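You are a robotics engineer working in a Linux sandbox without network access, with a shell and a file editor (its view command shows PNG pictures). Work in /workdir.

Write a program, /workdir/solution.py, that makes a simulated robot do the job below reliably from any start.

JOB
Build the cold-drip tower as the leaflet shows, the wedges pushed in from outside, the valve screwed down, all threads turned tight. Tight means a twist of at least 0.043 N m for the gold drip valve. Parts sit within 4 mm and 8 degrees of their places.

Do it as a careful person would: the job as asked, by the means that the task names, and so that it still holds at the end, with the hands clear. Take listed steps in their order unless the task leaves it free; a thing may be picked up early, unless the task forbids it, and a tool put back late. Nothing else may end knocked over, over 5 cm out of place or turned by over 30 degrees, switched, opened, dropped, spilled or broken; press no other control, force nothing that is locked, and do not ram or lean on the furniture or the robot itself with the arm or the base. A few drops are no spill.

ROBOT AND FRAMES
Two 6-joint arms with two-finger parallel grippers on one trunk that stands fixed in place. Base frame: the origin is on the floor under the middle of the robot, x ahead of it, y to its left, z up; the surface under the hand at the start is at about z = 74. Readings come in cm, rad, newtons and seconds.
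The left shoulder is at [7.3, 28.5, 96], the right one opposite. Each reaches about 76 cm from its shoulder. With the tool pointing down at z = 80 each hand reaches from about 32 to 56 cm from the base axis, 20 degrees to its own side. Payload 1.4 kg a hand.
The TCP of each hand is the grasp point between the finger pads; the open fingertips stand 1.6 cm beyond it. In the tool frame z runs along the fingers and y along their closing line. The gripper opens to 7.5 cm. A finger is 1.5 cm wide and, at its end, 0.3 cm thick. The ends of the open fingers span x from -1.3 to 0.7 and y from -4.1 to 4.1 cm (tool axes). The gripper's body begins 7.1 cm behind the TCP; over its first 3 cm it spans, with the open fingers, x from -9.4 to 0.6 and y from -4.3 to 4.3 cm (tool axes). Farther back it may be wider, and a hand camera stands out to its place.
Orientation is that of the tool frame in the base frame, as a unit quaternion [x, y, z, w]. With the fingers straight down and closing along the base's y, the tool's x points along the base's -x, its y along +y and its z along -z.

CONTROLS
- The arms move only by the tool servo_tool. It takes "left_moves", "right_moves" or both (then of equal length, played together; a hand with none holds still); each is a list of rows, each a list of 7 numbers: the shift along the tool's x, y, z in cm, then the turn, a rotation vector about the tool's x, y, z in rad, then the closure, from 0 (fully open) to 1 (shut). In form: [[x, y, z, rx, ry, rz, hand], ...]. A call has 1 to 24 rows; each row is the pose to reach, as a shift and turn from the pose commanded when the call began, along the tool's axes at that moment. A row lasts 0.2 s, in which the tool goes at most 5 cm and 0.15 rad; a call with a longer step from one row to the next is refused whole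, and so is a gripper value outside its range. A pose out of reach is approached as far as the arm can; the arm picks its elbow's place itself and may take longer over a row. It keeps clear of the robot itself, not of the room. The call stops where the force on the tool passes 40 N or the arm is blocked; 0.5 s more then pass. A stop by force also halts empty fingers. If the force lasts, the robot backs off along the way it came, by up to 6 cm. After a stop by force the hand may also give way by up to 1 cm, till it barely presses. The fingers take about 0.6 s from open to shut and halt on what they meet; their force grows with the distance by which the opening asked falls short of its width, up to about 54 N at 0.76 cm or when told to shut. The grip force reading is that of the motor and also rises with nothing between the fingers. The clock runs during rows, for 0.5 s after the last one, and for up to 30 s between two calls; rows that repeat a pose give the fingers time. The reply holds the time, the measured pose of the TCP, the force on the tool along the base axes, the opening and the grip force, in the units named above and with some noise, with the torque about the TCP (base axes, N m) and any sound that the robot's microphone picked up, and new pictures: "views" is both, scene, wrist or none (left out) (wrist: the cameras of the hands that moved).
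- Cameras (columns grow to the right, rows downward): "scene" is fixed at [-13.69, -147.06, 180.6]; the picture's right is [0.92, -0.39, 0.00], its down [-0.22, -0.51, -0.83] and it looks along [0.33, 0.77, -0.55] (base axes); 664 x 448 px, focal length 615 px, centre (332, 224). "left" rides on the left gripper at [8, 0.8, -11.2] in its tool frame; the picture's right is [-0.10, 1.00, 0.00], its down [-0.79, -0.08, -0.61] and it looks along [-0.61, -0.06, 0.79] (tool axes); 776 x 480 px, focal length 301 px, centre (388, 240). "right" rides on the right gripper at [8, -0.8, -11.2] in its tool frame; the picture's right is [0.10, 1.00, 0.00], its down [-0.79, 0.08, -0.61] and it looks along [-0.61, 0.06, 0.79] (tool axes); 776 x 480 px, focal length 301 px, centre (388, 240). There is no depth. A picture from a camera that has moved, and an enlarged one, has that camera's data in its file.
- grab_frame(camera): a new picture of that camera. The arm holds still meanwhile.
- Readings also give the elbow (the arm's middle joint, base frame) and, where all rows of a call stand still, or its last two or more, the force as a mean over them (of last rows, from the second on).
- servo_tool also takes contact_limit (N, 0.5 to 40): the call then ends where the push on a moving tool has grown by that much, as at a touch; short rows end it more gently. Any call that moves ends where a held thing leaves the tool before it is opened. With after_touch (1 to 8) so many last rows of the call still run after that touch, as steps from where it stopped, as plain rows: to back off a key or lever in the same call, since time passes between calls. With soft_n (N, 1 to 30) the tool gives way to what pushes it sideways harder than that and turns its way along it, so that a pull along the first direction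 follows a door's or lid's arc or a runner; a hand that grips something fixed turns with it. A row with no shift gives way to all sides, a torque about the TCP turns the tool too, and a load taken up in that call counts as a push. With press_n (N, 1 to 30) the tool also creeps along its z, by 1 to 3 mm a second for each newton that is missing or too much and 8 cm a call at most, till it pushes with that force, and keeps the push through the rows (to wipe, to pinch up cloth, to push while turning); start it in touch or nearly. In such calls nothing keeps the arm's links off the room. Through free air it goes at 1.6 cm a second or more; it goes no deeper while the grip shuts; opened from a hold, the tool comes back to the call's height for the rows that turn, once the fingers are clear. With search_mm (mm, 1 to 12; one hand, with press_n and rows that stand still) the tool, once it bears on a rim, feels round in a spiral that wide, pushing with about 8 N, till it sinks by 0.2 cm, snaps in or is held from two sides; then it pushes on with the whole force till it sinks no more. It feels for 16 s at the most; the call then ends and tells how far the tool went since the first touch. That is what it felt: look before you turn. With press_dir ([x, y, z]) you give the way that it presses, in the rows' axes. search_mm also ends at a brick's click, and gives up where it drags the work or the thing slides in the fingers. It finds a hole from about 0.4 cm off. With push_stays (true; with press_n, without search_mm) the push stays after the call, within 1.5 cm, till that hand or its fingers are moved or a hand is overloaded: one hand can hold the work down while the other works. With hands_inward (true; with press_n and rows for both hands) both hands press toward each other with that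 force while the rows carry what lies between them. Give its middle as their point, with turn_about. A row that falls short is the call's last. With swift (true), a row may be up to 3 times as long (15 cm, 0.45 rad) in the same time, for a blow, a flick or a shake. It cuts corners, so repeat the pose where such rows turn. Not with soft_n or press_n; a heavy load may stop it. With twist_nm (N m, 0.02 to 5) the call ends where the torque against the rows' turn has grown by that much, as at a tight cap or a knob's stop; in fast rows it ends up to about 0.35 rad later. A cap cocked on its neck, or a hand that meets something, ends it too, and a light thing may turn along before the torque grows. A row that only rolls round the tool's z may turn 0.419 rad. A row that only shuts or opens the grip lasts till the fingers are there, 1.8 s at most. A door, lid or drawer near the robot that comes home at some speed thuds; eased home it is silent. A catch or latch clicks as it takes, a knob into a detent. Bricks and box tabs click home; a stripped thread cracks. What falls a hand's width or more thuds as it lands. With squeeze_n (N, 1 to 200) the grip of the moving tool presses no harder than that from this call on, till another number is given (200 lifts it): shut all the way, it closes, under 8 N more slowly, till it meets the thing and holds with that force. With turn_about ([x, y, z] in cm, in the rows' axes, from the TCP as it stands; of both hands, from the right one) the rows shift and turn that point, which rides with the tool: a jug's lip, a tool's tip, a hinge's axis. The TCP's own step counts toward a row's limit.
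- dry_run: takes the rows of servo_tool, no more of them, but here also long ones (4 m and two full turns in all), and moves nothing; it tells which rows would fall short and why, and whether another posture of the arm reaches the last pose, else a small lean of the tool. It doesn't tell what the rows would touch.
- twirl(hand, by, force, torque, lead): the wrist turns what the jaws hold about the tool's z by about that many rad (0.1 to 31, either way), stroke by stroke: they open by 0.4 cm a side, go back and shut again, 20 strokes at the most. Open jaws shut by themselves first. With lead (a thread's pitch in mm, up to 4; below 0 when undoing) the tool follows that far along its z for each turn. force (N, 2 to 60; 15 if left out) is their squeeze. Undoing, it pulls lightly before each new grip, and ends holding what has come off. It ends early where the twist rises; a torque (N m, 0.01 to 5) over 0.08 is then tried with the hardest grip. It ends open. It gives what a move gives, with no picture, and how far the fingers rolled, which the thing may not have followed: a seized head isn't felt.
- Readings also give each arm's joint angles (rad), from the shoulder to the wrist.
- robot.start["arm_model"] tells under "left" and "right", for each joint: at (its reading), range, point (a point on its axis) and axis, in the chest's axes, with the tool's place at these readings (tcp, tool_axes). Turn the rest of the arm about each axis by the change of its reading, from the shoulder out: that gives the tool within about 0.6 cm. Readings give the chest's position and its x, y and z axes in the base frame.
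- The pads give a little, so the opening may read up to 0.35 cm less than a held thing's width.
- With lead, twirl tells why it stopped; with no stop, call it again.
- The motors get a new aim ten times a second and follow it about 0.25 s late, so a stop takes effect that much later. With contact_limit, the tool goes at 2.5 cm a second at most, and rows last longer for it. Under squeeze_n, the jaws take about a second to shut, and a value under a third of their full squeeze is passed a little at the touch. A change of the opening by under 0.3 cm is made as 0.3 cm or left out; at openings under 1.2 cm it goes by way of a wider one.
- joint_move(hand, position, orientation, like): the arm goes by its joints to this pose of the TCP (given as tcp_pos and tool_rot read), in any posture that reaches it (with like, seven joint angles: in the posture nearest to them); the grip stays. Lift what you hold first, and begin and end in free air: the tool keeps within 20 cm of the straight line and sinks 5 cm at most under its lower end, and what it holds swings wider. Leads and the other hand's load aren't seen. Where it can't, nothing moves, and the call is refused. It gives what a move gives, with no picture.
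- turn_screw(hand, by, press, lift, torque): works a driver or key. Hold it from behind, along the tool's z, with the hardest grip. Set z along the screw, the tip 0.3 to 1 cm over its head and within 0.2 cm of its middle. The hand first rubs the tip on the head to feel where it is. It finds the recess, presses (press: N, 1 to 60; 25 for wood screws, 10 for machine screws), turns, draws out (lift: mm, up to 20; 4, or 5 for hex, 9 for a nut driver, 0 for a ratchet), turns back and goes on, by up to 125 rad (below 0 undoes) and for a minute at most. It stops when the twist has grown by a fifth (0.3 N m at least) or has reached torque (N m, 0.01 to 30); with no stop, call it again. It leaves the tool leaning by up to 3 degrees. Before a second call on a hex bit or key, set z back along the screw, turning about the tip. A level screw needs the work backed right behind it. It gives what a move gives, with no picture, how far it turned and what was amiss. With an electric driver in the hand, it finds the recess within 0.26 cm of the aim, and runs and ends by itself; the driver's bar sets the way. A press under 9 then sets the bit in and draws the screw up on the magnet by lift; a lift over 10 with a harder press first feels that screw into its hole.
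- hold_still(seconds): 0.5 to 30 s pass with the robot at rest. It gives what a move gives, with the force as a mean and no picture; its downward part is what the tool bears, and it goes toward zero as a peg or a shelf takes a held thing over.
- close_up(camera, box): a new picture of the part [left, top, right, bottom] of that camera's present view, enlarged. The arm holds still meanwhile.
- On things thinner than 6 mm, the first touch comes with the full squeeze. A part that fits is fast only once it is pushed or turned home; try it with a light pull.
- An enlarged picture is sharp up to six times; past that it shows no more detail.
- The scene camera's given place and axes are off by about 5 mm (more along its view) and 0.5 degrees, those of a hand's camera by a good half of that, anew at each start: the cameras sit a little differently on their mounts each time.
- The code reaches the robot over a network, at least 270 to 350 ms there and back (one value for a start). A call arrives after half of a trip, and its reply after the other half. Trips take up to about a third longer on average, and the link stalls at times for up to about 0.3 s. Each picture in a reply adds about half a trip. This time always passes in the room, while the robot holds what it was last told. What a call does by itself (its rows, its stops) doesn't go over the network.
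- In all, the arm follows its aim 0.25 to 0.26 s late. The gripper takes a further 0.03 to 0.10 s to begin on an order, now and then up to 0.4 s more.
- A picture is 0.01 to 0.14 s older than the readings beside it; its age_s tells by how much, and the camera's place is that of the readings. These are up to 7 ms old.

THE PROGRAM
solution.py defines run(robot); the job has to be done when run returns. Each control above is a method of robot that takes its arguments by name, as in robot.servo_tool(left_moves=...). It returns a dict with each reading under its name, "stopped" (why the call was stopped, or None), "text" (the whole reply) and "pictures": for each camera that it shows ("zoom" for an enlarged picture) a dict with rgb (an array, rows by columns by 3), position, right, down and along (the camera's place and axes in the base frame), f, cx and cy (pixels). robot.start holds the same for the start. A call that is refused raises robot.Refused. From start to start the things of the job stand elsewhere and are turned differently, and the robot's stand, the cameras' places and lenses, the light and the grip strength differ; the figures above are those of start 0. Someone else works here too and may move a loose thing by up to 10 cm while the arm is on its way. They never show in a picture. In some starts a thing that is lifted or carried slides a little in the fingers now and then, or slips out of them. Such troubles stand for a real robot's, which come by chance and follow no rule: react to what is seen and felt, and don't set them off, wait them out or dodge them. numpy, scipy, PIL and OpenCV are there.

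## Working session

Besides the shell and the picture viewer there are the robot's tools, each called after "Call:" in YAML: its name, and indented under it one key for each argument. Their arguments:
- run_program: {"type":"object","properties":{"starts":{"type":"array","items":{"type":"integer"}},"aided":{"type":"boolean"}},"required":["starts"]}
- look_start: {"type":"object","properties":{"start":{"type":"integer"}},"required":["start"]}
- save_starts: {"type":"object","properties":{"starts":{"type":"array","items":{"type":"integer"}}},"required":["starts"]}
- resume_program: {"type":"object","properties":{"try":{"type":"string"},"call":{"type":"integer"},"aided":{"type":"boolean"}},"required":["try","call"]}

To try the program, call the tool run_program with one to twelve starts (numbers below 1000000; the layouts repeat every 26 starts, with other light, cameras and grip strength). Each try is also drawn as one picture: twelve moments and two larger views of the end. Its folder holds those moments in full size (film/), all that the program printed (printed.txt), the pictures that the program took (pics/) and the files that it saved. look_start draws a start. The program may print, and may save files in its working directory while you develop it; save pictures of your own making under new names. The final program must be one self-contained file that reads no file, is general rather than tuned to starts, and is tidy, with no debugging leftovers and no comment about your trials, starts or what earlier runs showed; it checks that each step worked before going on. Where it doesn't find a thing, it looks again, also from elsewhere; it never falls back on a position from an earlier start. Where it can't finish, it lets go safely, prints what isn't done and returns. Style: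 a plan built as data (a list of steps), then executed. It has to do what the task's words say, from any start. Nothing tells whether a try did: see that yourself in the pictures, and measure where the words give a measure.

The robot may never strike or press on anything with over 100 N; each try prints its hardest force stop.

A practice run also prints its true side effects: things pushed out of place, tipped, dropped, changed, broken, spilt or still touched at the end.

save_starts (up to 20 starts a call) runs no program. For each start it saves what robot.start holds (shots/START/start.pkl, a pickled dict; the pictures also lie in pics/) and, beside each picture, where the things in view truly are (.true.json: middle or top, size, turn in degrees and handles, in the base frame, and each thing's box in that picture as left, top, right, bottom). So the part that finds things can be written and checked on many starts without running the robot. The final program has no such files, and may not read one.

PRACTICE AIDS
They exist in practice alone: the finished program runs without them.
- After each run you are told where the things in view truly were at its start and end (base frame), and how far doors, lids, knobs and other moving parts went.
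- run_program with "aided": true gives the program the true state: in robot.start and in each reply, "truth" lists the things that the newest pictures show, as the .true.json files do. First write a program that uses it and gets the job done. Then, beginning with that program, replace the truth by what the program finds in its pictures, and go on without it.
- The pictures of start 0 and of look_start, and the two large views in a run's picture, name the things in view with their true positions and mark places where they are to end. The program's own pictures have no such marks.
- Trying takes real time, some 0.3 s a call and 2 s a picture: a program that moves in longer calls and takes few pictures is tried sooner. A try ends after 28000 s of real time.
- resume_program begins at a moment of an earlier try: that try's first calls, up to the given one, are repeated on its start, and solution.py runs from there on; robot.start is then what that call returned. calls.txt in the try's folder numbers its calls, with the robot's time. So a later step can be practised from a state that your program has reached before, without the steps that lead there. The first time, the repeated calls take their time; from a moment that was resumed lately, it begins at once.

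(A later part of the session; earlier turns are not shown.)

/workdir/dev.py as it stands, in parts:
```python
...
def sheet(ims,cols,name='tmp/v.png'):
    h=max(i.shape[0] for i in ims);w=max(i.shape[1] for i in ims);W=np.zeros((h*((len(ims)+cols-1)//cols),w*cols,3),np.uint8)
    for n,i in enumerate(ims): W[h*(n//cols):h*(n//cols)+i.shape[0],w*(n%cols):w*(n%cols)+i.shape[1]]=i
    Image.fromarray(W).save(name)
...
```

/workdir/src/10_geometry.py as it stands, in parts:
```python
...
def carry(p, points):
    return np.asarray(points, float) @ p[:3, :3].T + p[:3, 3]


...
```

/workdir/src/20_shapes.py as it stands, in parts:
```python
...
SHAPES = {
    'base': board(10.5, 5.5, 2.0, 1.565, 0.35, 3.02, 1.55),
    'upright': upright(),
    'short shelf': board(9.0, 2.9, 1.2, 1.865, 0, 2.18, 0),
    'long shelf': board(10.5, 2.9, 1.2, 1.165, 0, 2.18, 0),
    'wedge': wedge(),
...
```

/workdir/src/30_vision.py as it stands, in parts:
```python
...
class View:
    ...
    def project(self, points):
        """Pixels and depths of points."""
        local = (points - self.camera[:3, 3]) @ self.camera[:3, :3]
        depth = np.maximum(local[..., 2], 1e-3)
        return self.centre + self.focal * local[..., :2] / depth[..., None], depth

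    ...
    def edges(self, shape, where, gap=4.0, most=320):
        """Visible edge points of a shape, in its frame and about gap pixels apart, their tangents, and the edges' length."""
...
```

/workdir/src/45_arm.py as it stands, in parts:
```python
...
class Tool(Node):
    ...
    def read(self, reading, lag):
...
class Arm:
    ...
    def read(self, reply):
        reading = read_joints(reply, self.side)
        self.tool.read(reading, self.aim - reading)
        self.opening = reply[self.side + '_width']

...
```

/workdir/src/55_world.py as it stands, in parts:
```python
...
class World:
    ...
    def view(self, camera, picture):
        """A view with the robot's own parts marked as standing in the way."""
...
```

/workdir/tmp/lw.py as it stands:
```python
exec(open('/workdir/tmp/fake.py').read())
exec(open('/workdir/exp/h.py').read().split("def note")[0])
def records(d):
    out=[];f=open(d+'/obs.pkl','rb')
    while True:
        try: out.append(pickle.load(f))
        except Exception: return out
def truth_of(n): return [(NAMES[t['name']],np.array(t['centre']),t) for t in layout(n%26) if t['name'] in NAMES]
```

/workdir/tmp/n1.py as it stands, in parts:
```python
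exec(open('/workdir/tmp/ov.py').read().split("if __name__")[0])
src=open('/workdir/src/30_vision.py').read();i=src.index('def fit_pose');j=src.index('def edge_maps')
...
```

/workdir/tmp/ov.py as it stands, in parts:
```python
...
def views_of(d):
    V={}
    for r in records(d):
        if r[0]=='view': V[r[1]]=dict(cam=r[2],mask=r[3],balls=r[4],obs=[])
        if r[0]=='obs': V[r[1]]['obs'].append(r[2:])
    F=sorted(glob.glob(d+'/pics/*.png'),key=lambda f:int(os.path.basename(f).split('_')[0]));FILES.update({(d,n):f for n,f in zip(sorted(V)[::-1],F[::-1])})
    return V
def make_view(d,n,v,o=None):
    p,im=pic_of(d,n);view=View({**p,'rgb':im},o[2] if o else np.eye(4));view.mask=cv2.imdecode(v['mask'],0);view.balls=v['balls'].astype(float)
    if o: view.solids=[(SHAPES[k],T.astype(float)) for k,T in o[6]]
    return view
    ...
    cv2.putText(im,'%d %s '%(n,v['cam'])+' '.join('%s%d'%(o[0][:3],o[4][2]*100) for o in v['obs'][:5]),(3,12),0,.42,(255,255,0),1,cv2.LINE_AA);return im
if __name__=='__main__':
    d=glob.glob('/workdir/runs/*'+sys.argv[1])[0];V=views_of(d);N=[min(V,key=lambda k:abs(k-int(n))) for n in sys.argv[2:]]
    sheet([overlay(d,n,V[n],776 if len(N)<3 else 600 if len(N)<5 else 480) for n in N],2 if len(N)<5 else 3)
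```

```bash
cd /workdir && cat tmp/dry.out; grep -v "steer . tool" runs/027_start0/log.txt | cut -c1-135 | awk 'NR<=95'
```

```text
0: robot 1412s pics 476 cpu 34s []
1: robot 1326s pics 429 cpu 30s []
 810 1175.1 RESUME /workdir/runs/027_start0/../025_start0/w_0810_long-shelf_1175.1.pkl
 810 1175.1 STEP first wedge
 810 1175.1 PICK wedge right cost 2.4 tilt 10 [28.31 -8.72 74.9 ]
 820 1201.6 TROUBLE the wedge is not where it was
 823 1210.8 PICK wedge left cost 1.09 tilt 20 [29.76  2.42 74.88]
 843 1250.3   held [ 0.76  0.18  0.28 -7.46  5.37 -2.26] w 1.54
 843 1250.3 PLACE the table
 848 1258.5   cams [[39.0, 20.0, 87.0]]
 850 1262.5   steer l wedge z2.15 [-1.8  1.3 -1.5] [-7  1  9] x0.6 F [-3.6, 0.8, 2.2] w 1.54 6 l:upr86 l:sho82 l:sta79 l:dis66 l:upr- l
 852 1265.5   steer l wedge z0.96 [-4.   2.3 -2.6] [ 5 12 -3] x1.3 F [-0.2, -0.6, 2.8] w 1.54  l:wed86
 854 1268.1   steer l wedge z0.68 [-0.1 -0.5  0.2] [1 9 8] x0.2 F [2.5, -2.1, 1.9] w 1.54  l:wed85
 856 1271.0   DROP wedge True gate 0.3 out 0.15 [ 0.6 -1.4]  l:wed81
 859 1275.7   check [ 1.1 -2.3 -0.6 -7.8 -0.4  4.4]  l:wed83
 859 1275.7 PICK wedge right cost 1.54 tilt 30 [33.9  12.22 74.95]
 876 1315.3   held [ 2.2   0.02 -0.64 -0.33  0.46 -6.03] w 1.54
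 876 1315.3 PLACE first wedge
 886 1332.2   cams [[25.0, -30.0, 109.0], [17.0, 5.0, 101.0]]
 889 1337.0   steer r wedge z23.65 [-0.8  0.7 -3.1] [ 5  6 -1] x1.0 F [4.9, 1.2, 3.3] w 1.54 :dis74 r:upr84 r:wed82 l:upr95 l:wed72 r:u
 892 1340.2   steer r wedge z23.36 [-0.7  0.1 -0.3] [ 4 -9 -4] x0.2 F [-1.2, 0.6, 2.1] w 1.54  r:upr90 r:wed91 l:upr95 l:wed83
 895 1343.4   steer r wedge z22.76 [-0.4 -0.6 -2.3] [ 0  2 -5] x1.5 F [4.5, -0.1, 3.1] w 1.54  r:upr83 r:wed93 l:upr95 l:wed85
 898 1346.7   steer r wedge z22.51 [-0.3 -0.5  0.1] [ 5 -8 -5] x0.2 F [0.2, -1.2, 2.3] w 1.54  r:upr82 r:wed87 l:upr96 l:wed79
 901 1349.9   steer r wedge z22.36 [-0.6 -0.2 -1.9] [  2 -12  -6] x1.9 F [-1.0, -1.2, 2.4] w 1.54  r:upr78 r:wed81 l:upr96 l:wed82
 904 1353.1   steer r wedge z22.35 [-0.8 -0.  -1.6] [-2 -8  1] x1.6 F [-1.8, -1.0, 3.4] w 1.54  r:upr78 r:wed91 l:upr95 l:wed82
 907 1356.5   steer r wedge z22.36 [-0.9  0.1 -1.6] [-3 -7  1] x1.6 F [-1.7, -0.9, 0.8] w 1.54  r:upr79 r:wed77 l:upr94 l:wed83
 910 1359.8   steer r wedge z22.36 [-0.7 -0.5 -1.7] [-5 -9  0] x1.7 F [-3.1, -1.3, 1.9] w 1.54  r:upr79 r:wed88 l:upr95 l:wed83
 913 1363.0   steer r wedge z22.35 [-0.9 -0.4 -1.6] [ -8 -11   6] x1.6 F [-1.3, -0.5, 2.5] w 1.54  r:upr76 r:wed74 l:upr95 l:wed83
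 916 1366.2   steer r wedge z22.36 [-1.1 -0.2 -1.6] [ -6 -10   0] x1.6 F [-2.8, -1.1, 1.5] w 1.54  r:upr75 r:wed76 l:upr94 l:wed80
 919 1369.4   steer r wedge z22.32 [ 5.6  4.1 -0.7] [-40  43   2] x5.6 F [-1.6, -3.3, 2.3] w 1.54  r:upr60 r:wed85 l:upr17! l:upr94 l:w
 922 1372.9   steer r wedge z22.42 [ 1.5  4.2 -1.3] [-16   6   4] x4.2 F [-5.4, -2.8, -3.0] w 1.54  r:upr80 r:wed81 l:upr92 l:wed72
 925 1376.2   steer r wedge z22.44 [ 1.1  4.3 -1.6] [-12  14   2] x4.3 F [-5.3, -4.0, -1.7] w 1.54  r:upr81 r:wed81 l:upr96 l:wed77
 928 1379.6   steer r wedge z22.63 [-7.7 -6.8  0.5] [ 21 -38  -7] x3.4 F [2.0, -0.8, -3.5] w 1.54  r:upr71 r:wed88 l:upr14! l:upr93 l:w
 931 1383.5   steer r wedge z22.61 [-6.9 -6.9  2.4] [ 35 -58  -8] x2.9 F [5.0, 2.1, 2.8] w 1.54  r:upr81 r:wed96 l:upr7! l:upr94 l:wed4
 934 1387.9   steer r wedge z22.55 [-6.1 -7.1  1.9] [ 47 -44   4] x2.8 F [6.1, 3.2, 1.5] w 1.54  r:upr80 r:wed95 l:upr8! l:upr95 l:wed4
 937 1392.0   steer r wedge z22.50 [9.7 6.6 1. ] [ 1 59 11] x5.3 F [3.6, 3.2, 2.1] w 1.54  r:upr51 r:wed86 l:upr11! l:upr98 l:wed36! l:
 940 1395.5   steer r wedge z22.40 [-2.   2.   1.7] [-13  -1   2] x2.1 F [-4.5, -2.0, -4.1] w 1.54  r:upr81 r:wed76 l:upr96 l:wed87
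 943 1399.0   steer r wedge z22.67 [ 0.4 -1.  -1.1] [-10   4   7] x1.1 F [2.2, -1.9, -2.5] w 1.54  r:upr77 r:wed90 l:upr97 l:wed86
 946 1402.2   steer r wedge z22.54 [-0.2  0.   0.2] [-1  3 -1] x0.2 F [-3.8, -1.3, -2.7] w 1.54  r:upr70 r:wed80 l:upr97 l:wed78
 949 1405.5   steer r wedge z22.43 [0.3 0.5 0.7] [ 1 -4 -3] x0.7 F [-5.0, -1.9, -4.1] w 1.54  r:upr77 r:wed92 l:upr96 l:wed86
 952 1409.0   steer r wedge z22.42 [8.9 6.7 1.3] [-40  30   4] x8.3 F [-3.2, -3.0, -0.8] w 1.54  r:upr66 r:wed97 l:upr13! l:upr94 l:wed
 955 1412.5   steer r wedge z22.51 [4.5 5.2 0.4] [ -6 -15   4] x5.2 F [-6.1, -3.5, -3.0] w 1.54  r:upr92 r:wed88 l:upr91 l:wed65
 958 1415.7   steer r wedge z22.53 [4.5 5.4 0.2] [ 9 -6  7] x5.3 F [-7.5, -4.5, -2.0] w 1.54  r:upr98 r:wed88 l:upr92 l:wed65
 961 1419.5   steer r wedge z22.67 [ -9.3 -11.5   4.7] [ 70 -86   3] x4.6 F [5.6, 2.8, 0.2] w 1.54  r:upr38! r:upr85 r:wed85 l:upr93 l:
 964 1424.4   steer r wedge z22.47 [-7.7 -9.3  4.1] [ 79 -82   1] x3.7 F [6.5, 4.0, 0.5] w 1.54  r:upr40! r:upr73 r:wed84 l:upr93 l:wed
 967 1429.2   steer r wedge z23.08 [9.1 8.3 0.3] [-22  35  24] x4.0 F [3.2, 2.7, 2.5] w 1.54  r:upr45! r:upr76 r:wed88 l:upr99 l:wed57
 970 1433.4   steer r wedge z22.47 [-0.3  0.7  2.7] [-12  -2 -19] x2.7 F [-4.1, -2.0, -2.4] w 1.54  r:upr77 r:wed90 l:upr94 l:wed43! l:
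 973 1436.7   steer r wedge z22.89 [ 0.   0.2 -1.8] [-21  13  -8] x1.8 F [-0.7, -1.7, -3.7] w 1.54  r:upr80 r:wed85 l:upr95 l:wed80
 976 1440.0   steer r wedge z22.58 [ 0.2 -0.2  1.1] [-19   0  -6] x1.1 F [-3.3, -1.9, -1.8] w 1.54  r:upr80 r:wed98 l:upr97 l:wed86
 979 1443.2   steer r wedge z22.91 [-0.1  0.1 -2.3] [-20  17 -14] x2.3 F [-1.5, -0.8, -2.6] w 1.54  r:upr91 r:wed96 l:upr96 l:wed81
 982 1446.5   steer r wedge z22.55 [ 0.  -0.1  1.3] [-16   2 -10] x1.3 F [-3.2, -2.3, -2.6] w 1.54  r:upr83 r:wed92 l:upr96 l:wed79
 985 1449.7   steer r wedge z22.53 [ 0.  -0.1  1.4] [-16   1 -10] x1.4 F [0.4, -0.3, -3.9] w 1.54  r:upr79 r:wed91 l:upr95 l:wed79
 988 1453.0   steer r wedge z22.56 [0.6 0.7 0.7] [ 0 -3  1] x0.7 F [-4.6, -2.5, -4.8] w 1.54  r:upr92 r:wed96 l:upr96 l:wed88
 991 1456.4   steer r wedge z22.57 [ 0.7 -0.1  0.5] [  1 -11  -1] x0.5 F [-4.1, -3.0, -4.0] w 1.54  r:upr87 r:wed86 l:upr95 l:wed70
 995 1461.8   check [3.9 4.6 0.9 3.5 0.2 3.5] :upr91 r:wed94 l:upr97 l:wed75
 996 1464.2 SNAP first wedge cpu 10
 996 1464.2 STEP press the first wedge home
1012 1495.8   check [1.3 0.2 0.4 3.2 4.4 0.4]  l:upr80 l:wed86
1013 1497.7 SNAP press the first wedge home cpu 10
1013 1497.7 STEP second wedge
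1099 1571.8 PICK wedge left cost 1.4 tilt 30 [25.56 -0.5  74.89]
1114 1599.8   held [-0.42 -0.2   0.32  4.97 -1.36  6.53] w 1.5
1114 1599.8 PLACE the table
1119 1608.6   cams [[25.0, 12.0, 85.0]]
1121 1612.5   steer l wedge z2.00 [-0.6 -0.1  0. ] [-3 -4  0] x0.2 F [-1.1, -0.3, 3.1] w 1.5 :res99 l:rac98 l:upr95 l:sho88 l:dis64 l:s
1123 1615.4   steer l wedge z0.73 [ 0.1 -0.7 -0.3] [-4  3 -7] x0.2 F [1.5, 2.3, 3.1] w 1.5  l:wed87
1125 1618.3   DROP wedge True gate 0.3 out 0.01 [ 1.9 -2.4]  l:wed78
1128 1623.0   check [  2.2  -2.2  -1.    0.6  -4.  -10.4]  l:wed85
1128 1623.0 PICK wedge right cost 1.28 tilt 38 [33.78  6.22 74.99]
1143 1654.7   held [ 0.58 -0.22  0.32  2.78  0.86 -2.3 ] w 1.5
1143 1654.7 PLACE second wedge
1153 1670.6   cams [[40.0, -12.0, 107.0], [32.0, 18.0, 108.0]]
1156 1675.5   steer r wedge z23.35 [-1.   1.9  1.8] [-2 -4 -1] x0.6 F [9.1, 6.2, 4.6] w 1.5 l:upr68 r:upr- r:wed72 l:upr89 l:wed63 r:up
1159 1678.9   steer r wedge z22.75 [-0.1  1.  -0.2] [ -1 -13  -4] x0.5 F [6.0, 3.0, 2.4] w 1.5  r:upr65 r:wed90 l:upr88 l:wed65
1162 1682.5   steer r wedge z22.36 [ 0.1 -0.3  0.1] [ -7 -19   8] x0.5 F [7.5, 3.7, 3.6] w 1.5  r:upr67 r:wed83 l:upr86 l:wed65
1165 1685.7   steer r wedge z22.26 [-0.4 -0.6  0.8] [ 2 -5  2] x0.8 F [8.1, 4.2, 2.9] w 1.5  r:upr66 r:wed85 l:upr90 l:wed65
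1168 1689.1   steer r wedge z22.30 [0.2 0.8 0.3] [ 5  0 -5] x0.8 F [7.6, 5.7, 1.6] w 1.5  r:upr66 r:wed74 l:upr87 l:wed68
1172 1694.5   check [-4.  -4.2  1.4 -4.3 10.5  6.4] :upr69 r:wed76 l:upr89 l:wed74
1173 1696.9 SNAP second wedge cpu 25
1173 1696.9 STEP press the second wedge home
1194 1737.7   check [-0.1 -1.4  0.3  3.2  2.3  4.1]  l:upr87 l:wed82
1195 1739.6 SNAP press the second wedge home cpu 26
1195 1739.6 STEP blue glass
1195 1739.6 PICK blue glass right cost 0.22 tilt 30 [ 47.22 -28.22  77.75]
1208 1762.3   held [ 0.23  0.04 -0.1  -0.65  0.91 -3.97] w 5.49
1208 1762.3 PLACE blue glass
1221 1790.9   cams [[19.0, -19.0, 109.0], [30.0, 8.0, 105.0]]
1225 1800.2   steer r blue glass z23.76 [1.5 0.4 2.1] [ 6 -7 -3] x0.5 F [-7.1, -2.5, -6.0] w 5.49 l:wed92 r:lon65 r:blu55 l:lon94 l:blu
1228 1803.5   steer r blue glass z22.60 [ 0.6 -0.5  0.7] [ 4 -2  2] x0.4 F [6.2, 3.5, 2.6] w 5.49  r:lon71 r:blu43 l:lon81 l:blu56
1231 1807.0   DROP blue glass True gate 2.6 out 2.11 [ 0.7 -0.4]  r:lon69 r:blu53 l:lon81 l:blu63
1234 1810.7   steer r blue glass z19.72 [ 0.6  0.3 -0.5] [ 0  4 -3] x0.5 F [5.9, 4.2, 2.5] w 5.49  r:lon63 r:blu60 l:lon89 l:blu59
1238 1816.7   check [ -0.2   0.   -0.5 -15.3  14.5  -2.7] :lon73 r:blu56 l:lon90 l:blu58
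1239 1819.2 SNAP blue glass cpu 29
1239 1819.2 STEP lid
1239 1819.2 PICK lid right cost 0.66 tilt 30 [ 25.87 -45.92  74.86]
1257 1849.4   held [-0.12 -0.08  0.85 10.31  1.67 -7.39] w 5.42
1257 1849.4 PLACE lid
```

View /workdir/runs/027_start0/film.png

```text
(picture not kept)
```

```bash
cd /workdir && grep -v "steer . tool" runs/027_start0/log.txt | cut -c1-125 | awk 'NR>95' | awk 'NR<=48 || /TROUBLE|DROP|!!|SNAP/' | head -90
```

```text
1269 1874.8   cams [[28.0, -16.0, 112.0], [29.0, 9.0, 106.0]]
1272 1879.2   steer r lid z28.76 [1.3 0.2 1.8] [  2  -3 -15] x0.5 F [0.3, -0.8, 1.2] w 5.42 :sta82 r:blu58 r:lid75 l:blu60 l:
1275 1882.5   steer r lid z27.53 [1.5 0.  0.8] [ 1 16  1] x2.7 F [7.0, 2.9, 2.5] w 5.42  r:blu68 r:lid74 l:blu71 l:lid70
1278 1885.8   steer r lid z27.67 [-0.4 -0.1 -0.6] [  5  26 -12] x1.1 F [-3.8, -2.9, -2.5] w 5.42  r:blu60 r:lid73 l:blu70 l:l
1281 1889.1   steer r lid z27.68 [-0.4 -0.2 -0.6] [  5  27 -10] x1.2 F [-0.5, -1.8, -1.9] w 5.42  r:blu59 r:lid70 l:blu72 l:l
1284 1892.4   steer r lid z27.68 [-0.5 -0.1 -0.6] [  5  27 -10] x1.2 F [0.8, -0.3, -0.6] w 5.42  r:blu60 r:lid71 l:blu71 l:li
1287 1895.7   steer r lid z27.63 [ 0.8  0.3 -0.1] [ 5 22 -4] x1.3 F [-1.7, -1.6, -1.6] w 5.42  r:blu66 r:lid75 l:blu71 l:lid7
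1290 1899.6   steer r lid z27.66 [ 0.7 -0.6 -0.3] [-12  18  46] x1.1 F [-3.3, -2.9, -3.0] w 5.42  r:blu61 r:lid77 l:blu71 l:l
1293 1903.1   steer r lid z27.67 [ 0.1  0.6 -0.4] [-2 23 34] x1.1 F [-1.0, -1.1, -2.1] w 5.42  r:blu70 r:lid77 l:blu71 l:lid6
1296 1906.4   steer r lid z27.68 [ 0.2  0.3 -0.4] [-4 23 39] x1.0 F [-2.3, -2.3, -2.6] w 5.42  r:blu71 r:lid78 l:blu71 l:lid6
1299 1909.9   DROP lid True gate 0.72 out 0.41 [0.  0.1]  r:blu64 r:lid77 l:blu69 l:lid66
1302 1913.1   steer r lid z26.55 [-0.3  0.   0. ] [ 4  5 28] x0.2 F [-3.9, -2.1, -3.2] w 5.42  r:blu62 r:lid77 l:blu67 l:lid6
1306 1918.7   check [-0.2 -0.1 -0.1 -3.2  1.3 23.6] :blu57 r:lid80 l:blu71 l:lid79
1307 1921.2 SNAP lid cpu 34
1307 1921.2 STEP valve
1307 1921.2 PICK valve right cost 1.57 tilt 84 [ 38.16 -30.84  74.8 ]
1328 1963.2   held [-0.92  0.8   0.9  -7.19 -3.37  8.32] w 2.48
1328 1963.2 PLACE valve
1339 1984.3   cams [[35.0, -23.0, 107.0], [16.0, -1.0, 116.0]]
1342 1988.4   steer r valve z29.47 [2.1 0.8 5.2] [  2 -22  -6] x1.3 F [0.8, -1.6, 3.2] w 2.48  l:wed83 r:blu- r:val97 l:blu77
1345 1991.9   steer r valve z29.74 [3.  0.7 2.5] [  1 -13  -8] x1.0 F [3.2, -0.8, 0.5] w 2.48  r:blu- r:val99 l:blu72 l:val89
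1348 1995.4   steer r valve z29.84 [2.4 0.4 1.5] [  0  -6 -10] x0.8 F [3.5, 0.9, 0.3] w 2.48  r:blu- r:val98 l:blu75 l:val91
1351 1998.6   steer r valve z28.78 [ 0.7  0.9 -0.9] [ 2  3 -1] x0.9 F [6.0, -1.4, 2.9] w 2.48  r:blu- r:val98 l:blu70 l:val89
1354 2002.2   DROP valve True gate 6.95 out 6.51 [0.1 0.6]  r:blu- r:val98 l:blu72 l:val89
1357 2005.9   steer r valve z25.58 [0.  0.1 1. ] [ 4 -9  2] x1.0 F [0.7, -1.3, 3.6] w 2.48  r:blu- r:val97 l:blu67 l:val83
1360 2009.6   steer r valve z23.20 [ 1.1 -0.1  3.1] [  2 -14  -4] x3.1 F [0.6, -0.1, 2.1] w 2.48  r:blu70 r:val92 l:blu71 l:v
1363 2013.4   steer r valve z21.58 [-1.   0.3 -2.4] [ 1  6 -2] x2.4 F [0.8, 0.4, 4.2] w 2.48  r:blu56 r:val91 l:blu68 l:val77
1366 2016.8   steer r valve z21.58 [-0.6  0.2 -2.4] [ 1  4 -2] x2.4 F [-1.7, -2.2, 1.4] w 2.48  r:blu67 r:val87 l:blu72 l:val
1369 2020.2   steer r valve z21.58 [-0.7  0.2 -2.4] [ 1  5 -5] x2.4 F [-4.7, -1.7, 1.8] w 2.48  r:blu63 r:val92 l:blu69 l:val
1374 2027.4   steer r valve z27.74 [5.9 0.8 9.5] [ 12 -34  -6] x5.6 F [0.7, 0.4, -5.7] w 2.48  r:blu- r:val77 l:blu17! l:blu2
1378 2031.3   steer r valve z27.76 [5.2 1.5 9.2] [ 11 -36   0] x5.0 F [0.0, 1.6, -4.3] w 2.48  r:blu- r:val80 l:blu13! l:blu1
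1382 2035.5   steer r valve z28.18 [3.6 1.4 5. ] [  8 -20   1] x3.5 F [1.9, 1.4, -2.7] w 2.48  r:blu- r:val81 l:blu12! l:blu1
1386 2039.5   steer r valve z28.32 [2.7 1.  3.6] [  5 -15   2] x2.6 F [1.1, 0.7, -1.6] w 2.48  r:blu- r:val81 l:blu7! l:blu18
1390 2043.6   steer r valve z28.33 [2.8 1.  3.5] [  5 -16   2] x2.7 F [-1.0, 0.0, -4.6] w 2.48  r:blu- r:val83 l:blu8! l:blu1
1394 2047.6   steer r valve z28.32 [2.7 1.  3.6] [  4 -16   2] x2.6 F [-0.2, 0.2, -3.0] w 2.48  r:blu- r:val84 l:blu10! l:blu
1398 2051.7   steer r valve z28.32 [2.6 1.1 3.6] [  5 -15   2] x2.5 F [-0.9, -0.4, -2.8] w 2.48  r:blu- r:val82 l:blu9! l:blu
1402 2055.7   steer r valve z28.33 [2.6 1.1 3.5] [  5 -15   3] x2.5 F [0.9, 0.6, -3.9] w 2.48  r:blu- r:val79 l:blu7! l:blu21
1406 2059.6   DROP valve True gate 6.95 out 6.32 [1.2 1. ] :val79 l:blu15! l:blu17! l:val69 l:bas93
1410 2063.8   steer r valve z24.82 [4.9 0.7 7.3] [  9 -39   1] x7.3 F [0.6, -1.7, 1.7] w 2.48 9! r:blu- r:val65 l:blu17! l:bl
1413 2068.1   steer r valve z24.03 [-0.4 -1.9 -5.5] [-13   5 -16] x5.5 F [-1.0, 0.5, 4.1] w 2.48  r:blu56 r:val70 l:blu21! l:
1416 2071.8   steer r valve z24.01 [0.2 1.7 2.8] [ -7   3 -23] x2.8 F [-2.0, -1.6, 2.2] w 2.48  r:blu36! r:blu90 r:val67 l:bl
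1419 2075.8   steer r valve z24.00 [ -1.8  -3.9 -17.8] [-10  35 -26] x17.8 F [-1.5, -2.3, 5.6] w 2.48  r:blu63 r:val76 l:blu2
1422 2079.6   steer r valve z23.97 [-1.8 -0.1 -4.5] [ -3  48 -56] x4.5 F [-1.3, -0.8, 7.0] w 2.48  r:blu37! r:blu42 r:val63 l
1425 2083.5   steer r valve z23.91 [-0.2 -0.5 -2.8] [ -7  13 -43] x2.8 F [-0.4, -2.9, 1.7] w 2.48  r:blu50 r:val81 l:blu51 l:
1430 2090.7   steer r valve z29.83 [ 4.8  1.8 11.6] [ 18 -41  19] x5.8 F [0.1, -1.9, -5.7] w 2.48  r:blu- r:val78 l:blu16! l:
1434 2094.9   steer r valve z29.80 [ 4.9  1.2 11.9] [ 17 -43   2] x6.0 F [-5.7, -0.1, -3.9] w 2.48  r:blu- r:val81 l:blu16! l
1438 2099.0   steer r valve z30.32 [4.  0.8 6.8] [ 11 -27   2] x4.4 F [1.0, 1.7, -4.7] w 2.48  r:blu- r:val80 l:blu19! l:blu3
1442 2103.0   steer r valve z30.32 [3.9 0.9 6.8] [ 11 -27   2] x4.3 F [2.1, 1.0, -2.9] w 2.48  r:blu- r:val83 l:blu20! l:blu3
1462 2123.2   DROP valve True gate 6.95 out 6.3 [2.6 1.5] :val78 l:blu20! l:blu27! l:val70 l:bas94
1518 2187.2   DROP valve True gate 6.95 out 6.4 [5.6 1.7] lu23! l:val43! l:val46! l:val46! l:bas89
1574 2248.8   DROP valve True gate 6.95 out 6.2 [ 1.9 -0. ] :val53 l:blu26! l:blu25! l:val54 l:bas92
1630 2311.2   DROP valve True gate 6.95 out 6.31 [1.5 0.6] val26! l:blu27! l:blu29! l:val50 l:bas95
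1686 2373.1   DROP valve True gate 6.95 out 6.28 [-0.6  0.2] lu29! l:val46! l:val44! l:val45! l:bas95
1706 2395.1 TROUBLE the valve does not go into its place
1766 2470.6   DROP valve True gate 6.95 out 6.41 [0.3 0.1]  l:val32! l:val35! l:bas- r:bas- s:bas93
1847 2546.5   DROP valve True gate 6.95 out 6.43 [ 0.3 -0.4]  l:val18! l:val38! l:bas- r:bas- s:bas94
1931 2630.1   DROP valve True gate 6.95 out 6.5 [0.8 0.5]  l:val32! l:val40! l:bas- r:bas- s:bas96
1969 2677.9 TROUBLE the valve is not to be seen in its place
2194 2907.7 TROUBLE the valve is not to be seen
2195 2913.9 SNAP valve cpu 140
```

```bash
cd /workdir && python3 tmp/ov.py 027_start0 915 916 919 922 930 991
```

```text
(no output)
```

View /workdir/tmp/v.png

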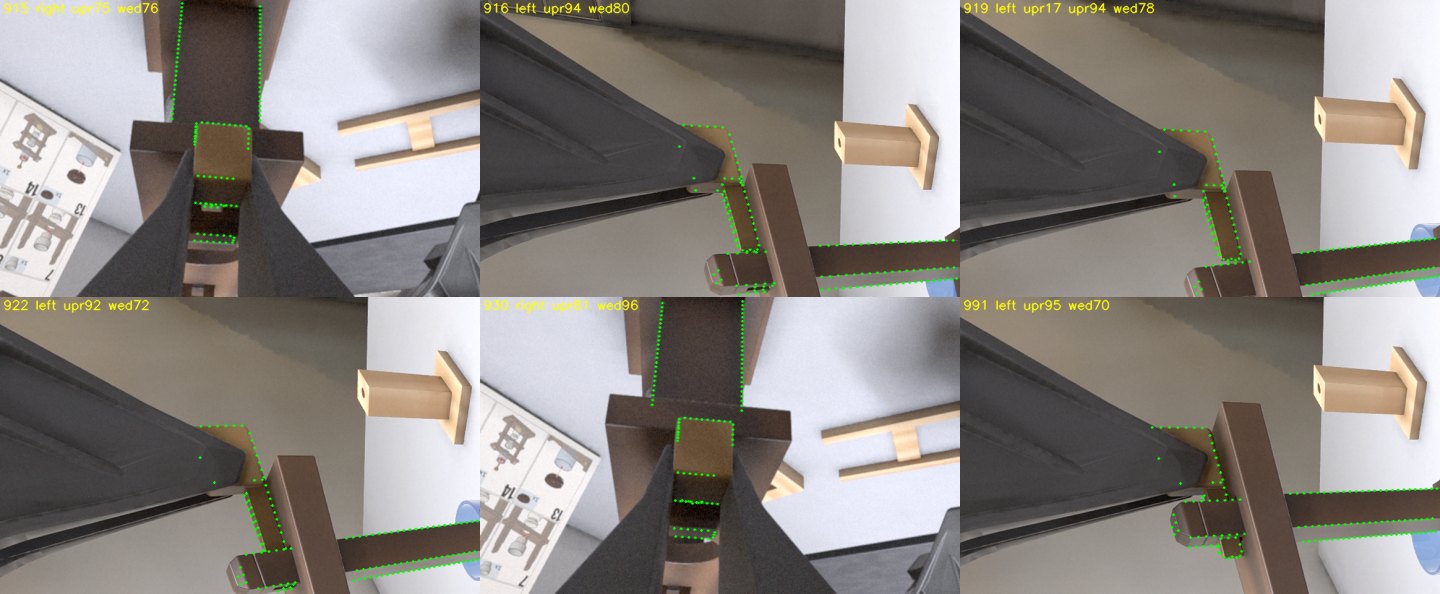

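```bash
cd /workdir && cat > tmp/z1.py <<'EOF'
"""z1.py RUN kind half n...: crops around a point (thing frame, env P) of a kind, turned upright"""
exec(open('/workdir/tmp/ov.py').read().split("if __name__")[0])
d=glob.glob('/workdir/runs/*'+sys.argv[1])[0];V=views_of(d);kind=sys.argv[2];half=float(sys.argv[3]);ims=[];P=np.array(eval(os.environ.get('P','(0,0,0)')),float)
for n in sys.argv[4:]:
    n=min([k for k in V if any(o[0]==kind for o in V[k]['obs'])],key=lambda k:abs(k-int(n)));o=[o for o in V[n]['obs'] if o[0]==kind][-1];view=make_view(d,n,V[n],o)
    c=carry(o[4][0],P);(u,up),dep=view.project(np.array([c,c+.01*Z]));s=240/(half*view.focal/dep[0]);a=np.degrees(np.arctan2(up[0]-u[0],u[1]-up[1]))
    M=cv2.getRotationMatrix2D(tuple(u),a,s);M[:,2]+=(240,200)-u;im=cv2.warpAffine(view.rgb,M,(480,400),flags=cv2.INTER_CUBIC).astype(float);im=(np.clip(im/np.percentile(im,97),0,1)**.55*255).astype(np.uint8)
    if os.environ.get('D'):
      for o in {o[0]:o for o in V[n]['obs']}.values():
        w=make_view(d,n,V[n],o);T=o[4][0]
        for q in w.project(carry(T,w.edges(SHAPES[o[0]],T,gap=2,most=900)[0]))[0]: cv2.circle(im,tuple(((M@(*q,1))*16).astype(int).tolist()),12,(0,255,0),-1,cv2.LINE_AA,4)
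    cv2.putText(im,'%d %s'%(n,V[n]['cam']),(3,12),0,.45,(255,255,0),1,cv2.LINE_AA);ims.append(im)
sheet(ims,3)
EOF
P="(1.2,0,0.5)" python3 tmp/z1.py 027_start0 wedge 2.6 898 916 922 949 988 995
```

```text
(no output)
```

View /workdir/tmp/v.png

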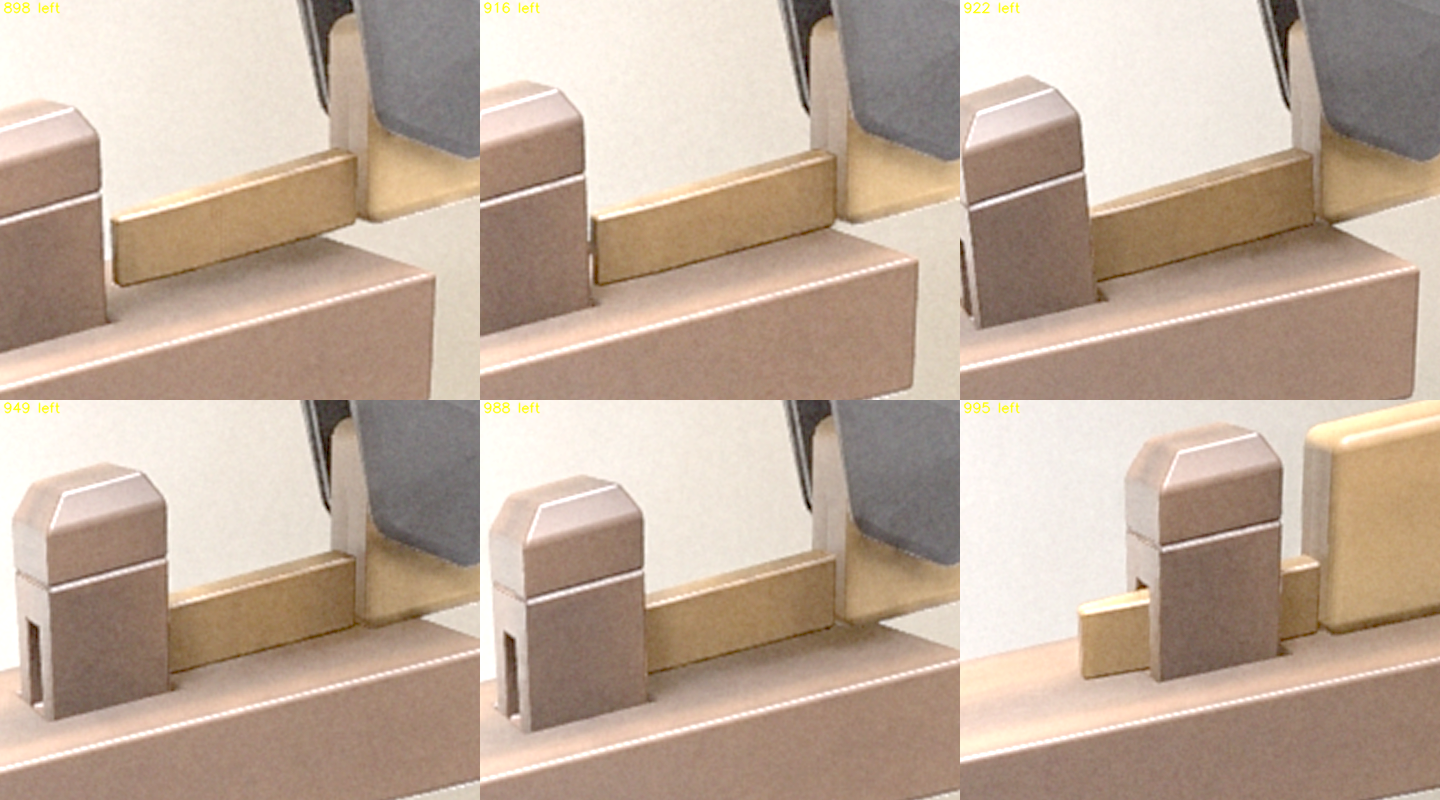

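```bash
cd /workdir && P="(0.3,0,0.7)" python3 tmp/z1.py 027_start0 wedge 3.2 1008 1012 1194 && cp tmp/v.png tmp/v1.png && P="(0,0,4.5)" python3 tmp/z1.py 027_start0 valve 7 1360 1369 1374 && python3 -c "
from PIL import Image
a=Image.open('tmp/v1.png');b=Image.open('tmp/v.png');c=Image.new('RGB',(a.width,a.height+b.height));c.paste(a,(0,0));c.paste(b,(0,a.height));c.save('tmp/v.png')"; python3 -c "
import json
for t in json.load(open('/workdir/shots/0/pics/000_scene.true.json'))['things']:
    if 'wedge' in t['name'] or 'valve' in t['name'] or 'blue' in t['name']: print(t)"
```

```text
{'name': 'bamboo wedge', 'centre': [30.2, 1.9, 74.9], 'size': [4.4, 1.6, 1.8], 'yaw': -21.0, 'tilt': 0, 'foot_top_z': [74.0, 75.8], 'box': [261, 228, 276, 235]}
{'name': 'bamboo wedge', 'centre': [28.6, -9.2, 74.9], 'size': [4.4, 1.6, 1.8], 'yaw': -147.0, 'tilt': 0, 'foot_top_z': [74.0, 75.8], 'box': [269, 250, 281, 260]}
{'name': 'tall blue water glass', 'centre': [47.4, -28.7, 77.7], 'size': [5.6, 5.6, 7.5], 'yaw': -14.0, 'tilt': 0, 'foot_top_z': [74.0, 81.5], 'box': [354, 249, 375, 281]}
{'name': 'gold drip valve', 'centre': [38.3, -31.4, 74.8], 'size': [2.6, 2.6, 8.9], 'yaw': -129.0, 'tilt': 82, 'foot_top_z': [72.9, 76.8], 'box': [332, 274, 342, 302]}
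```

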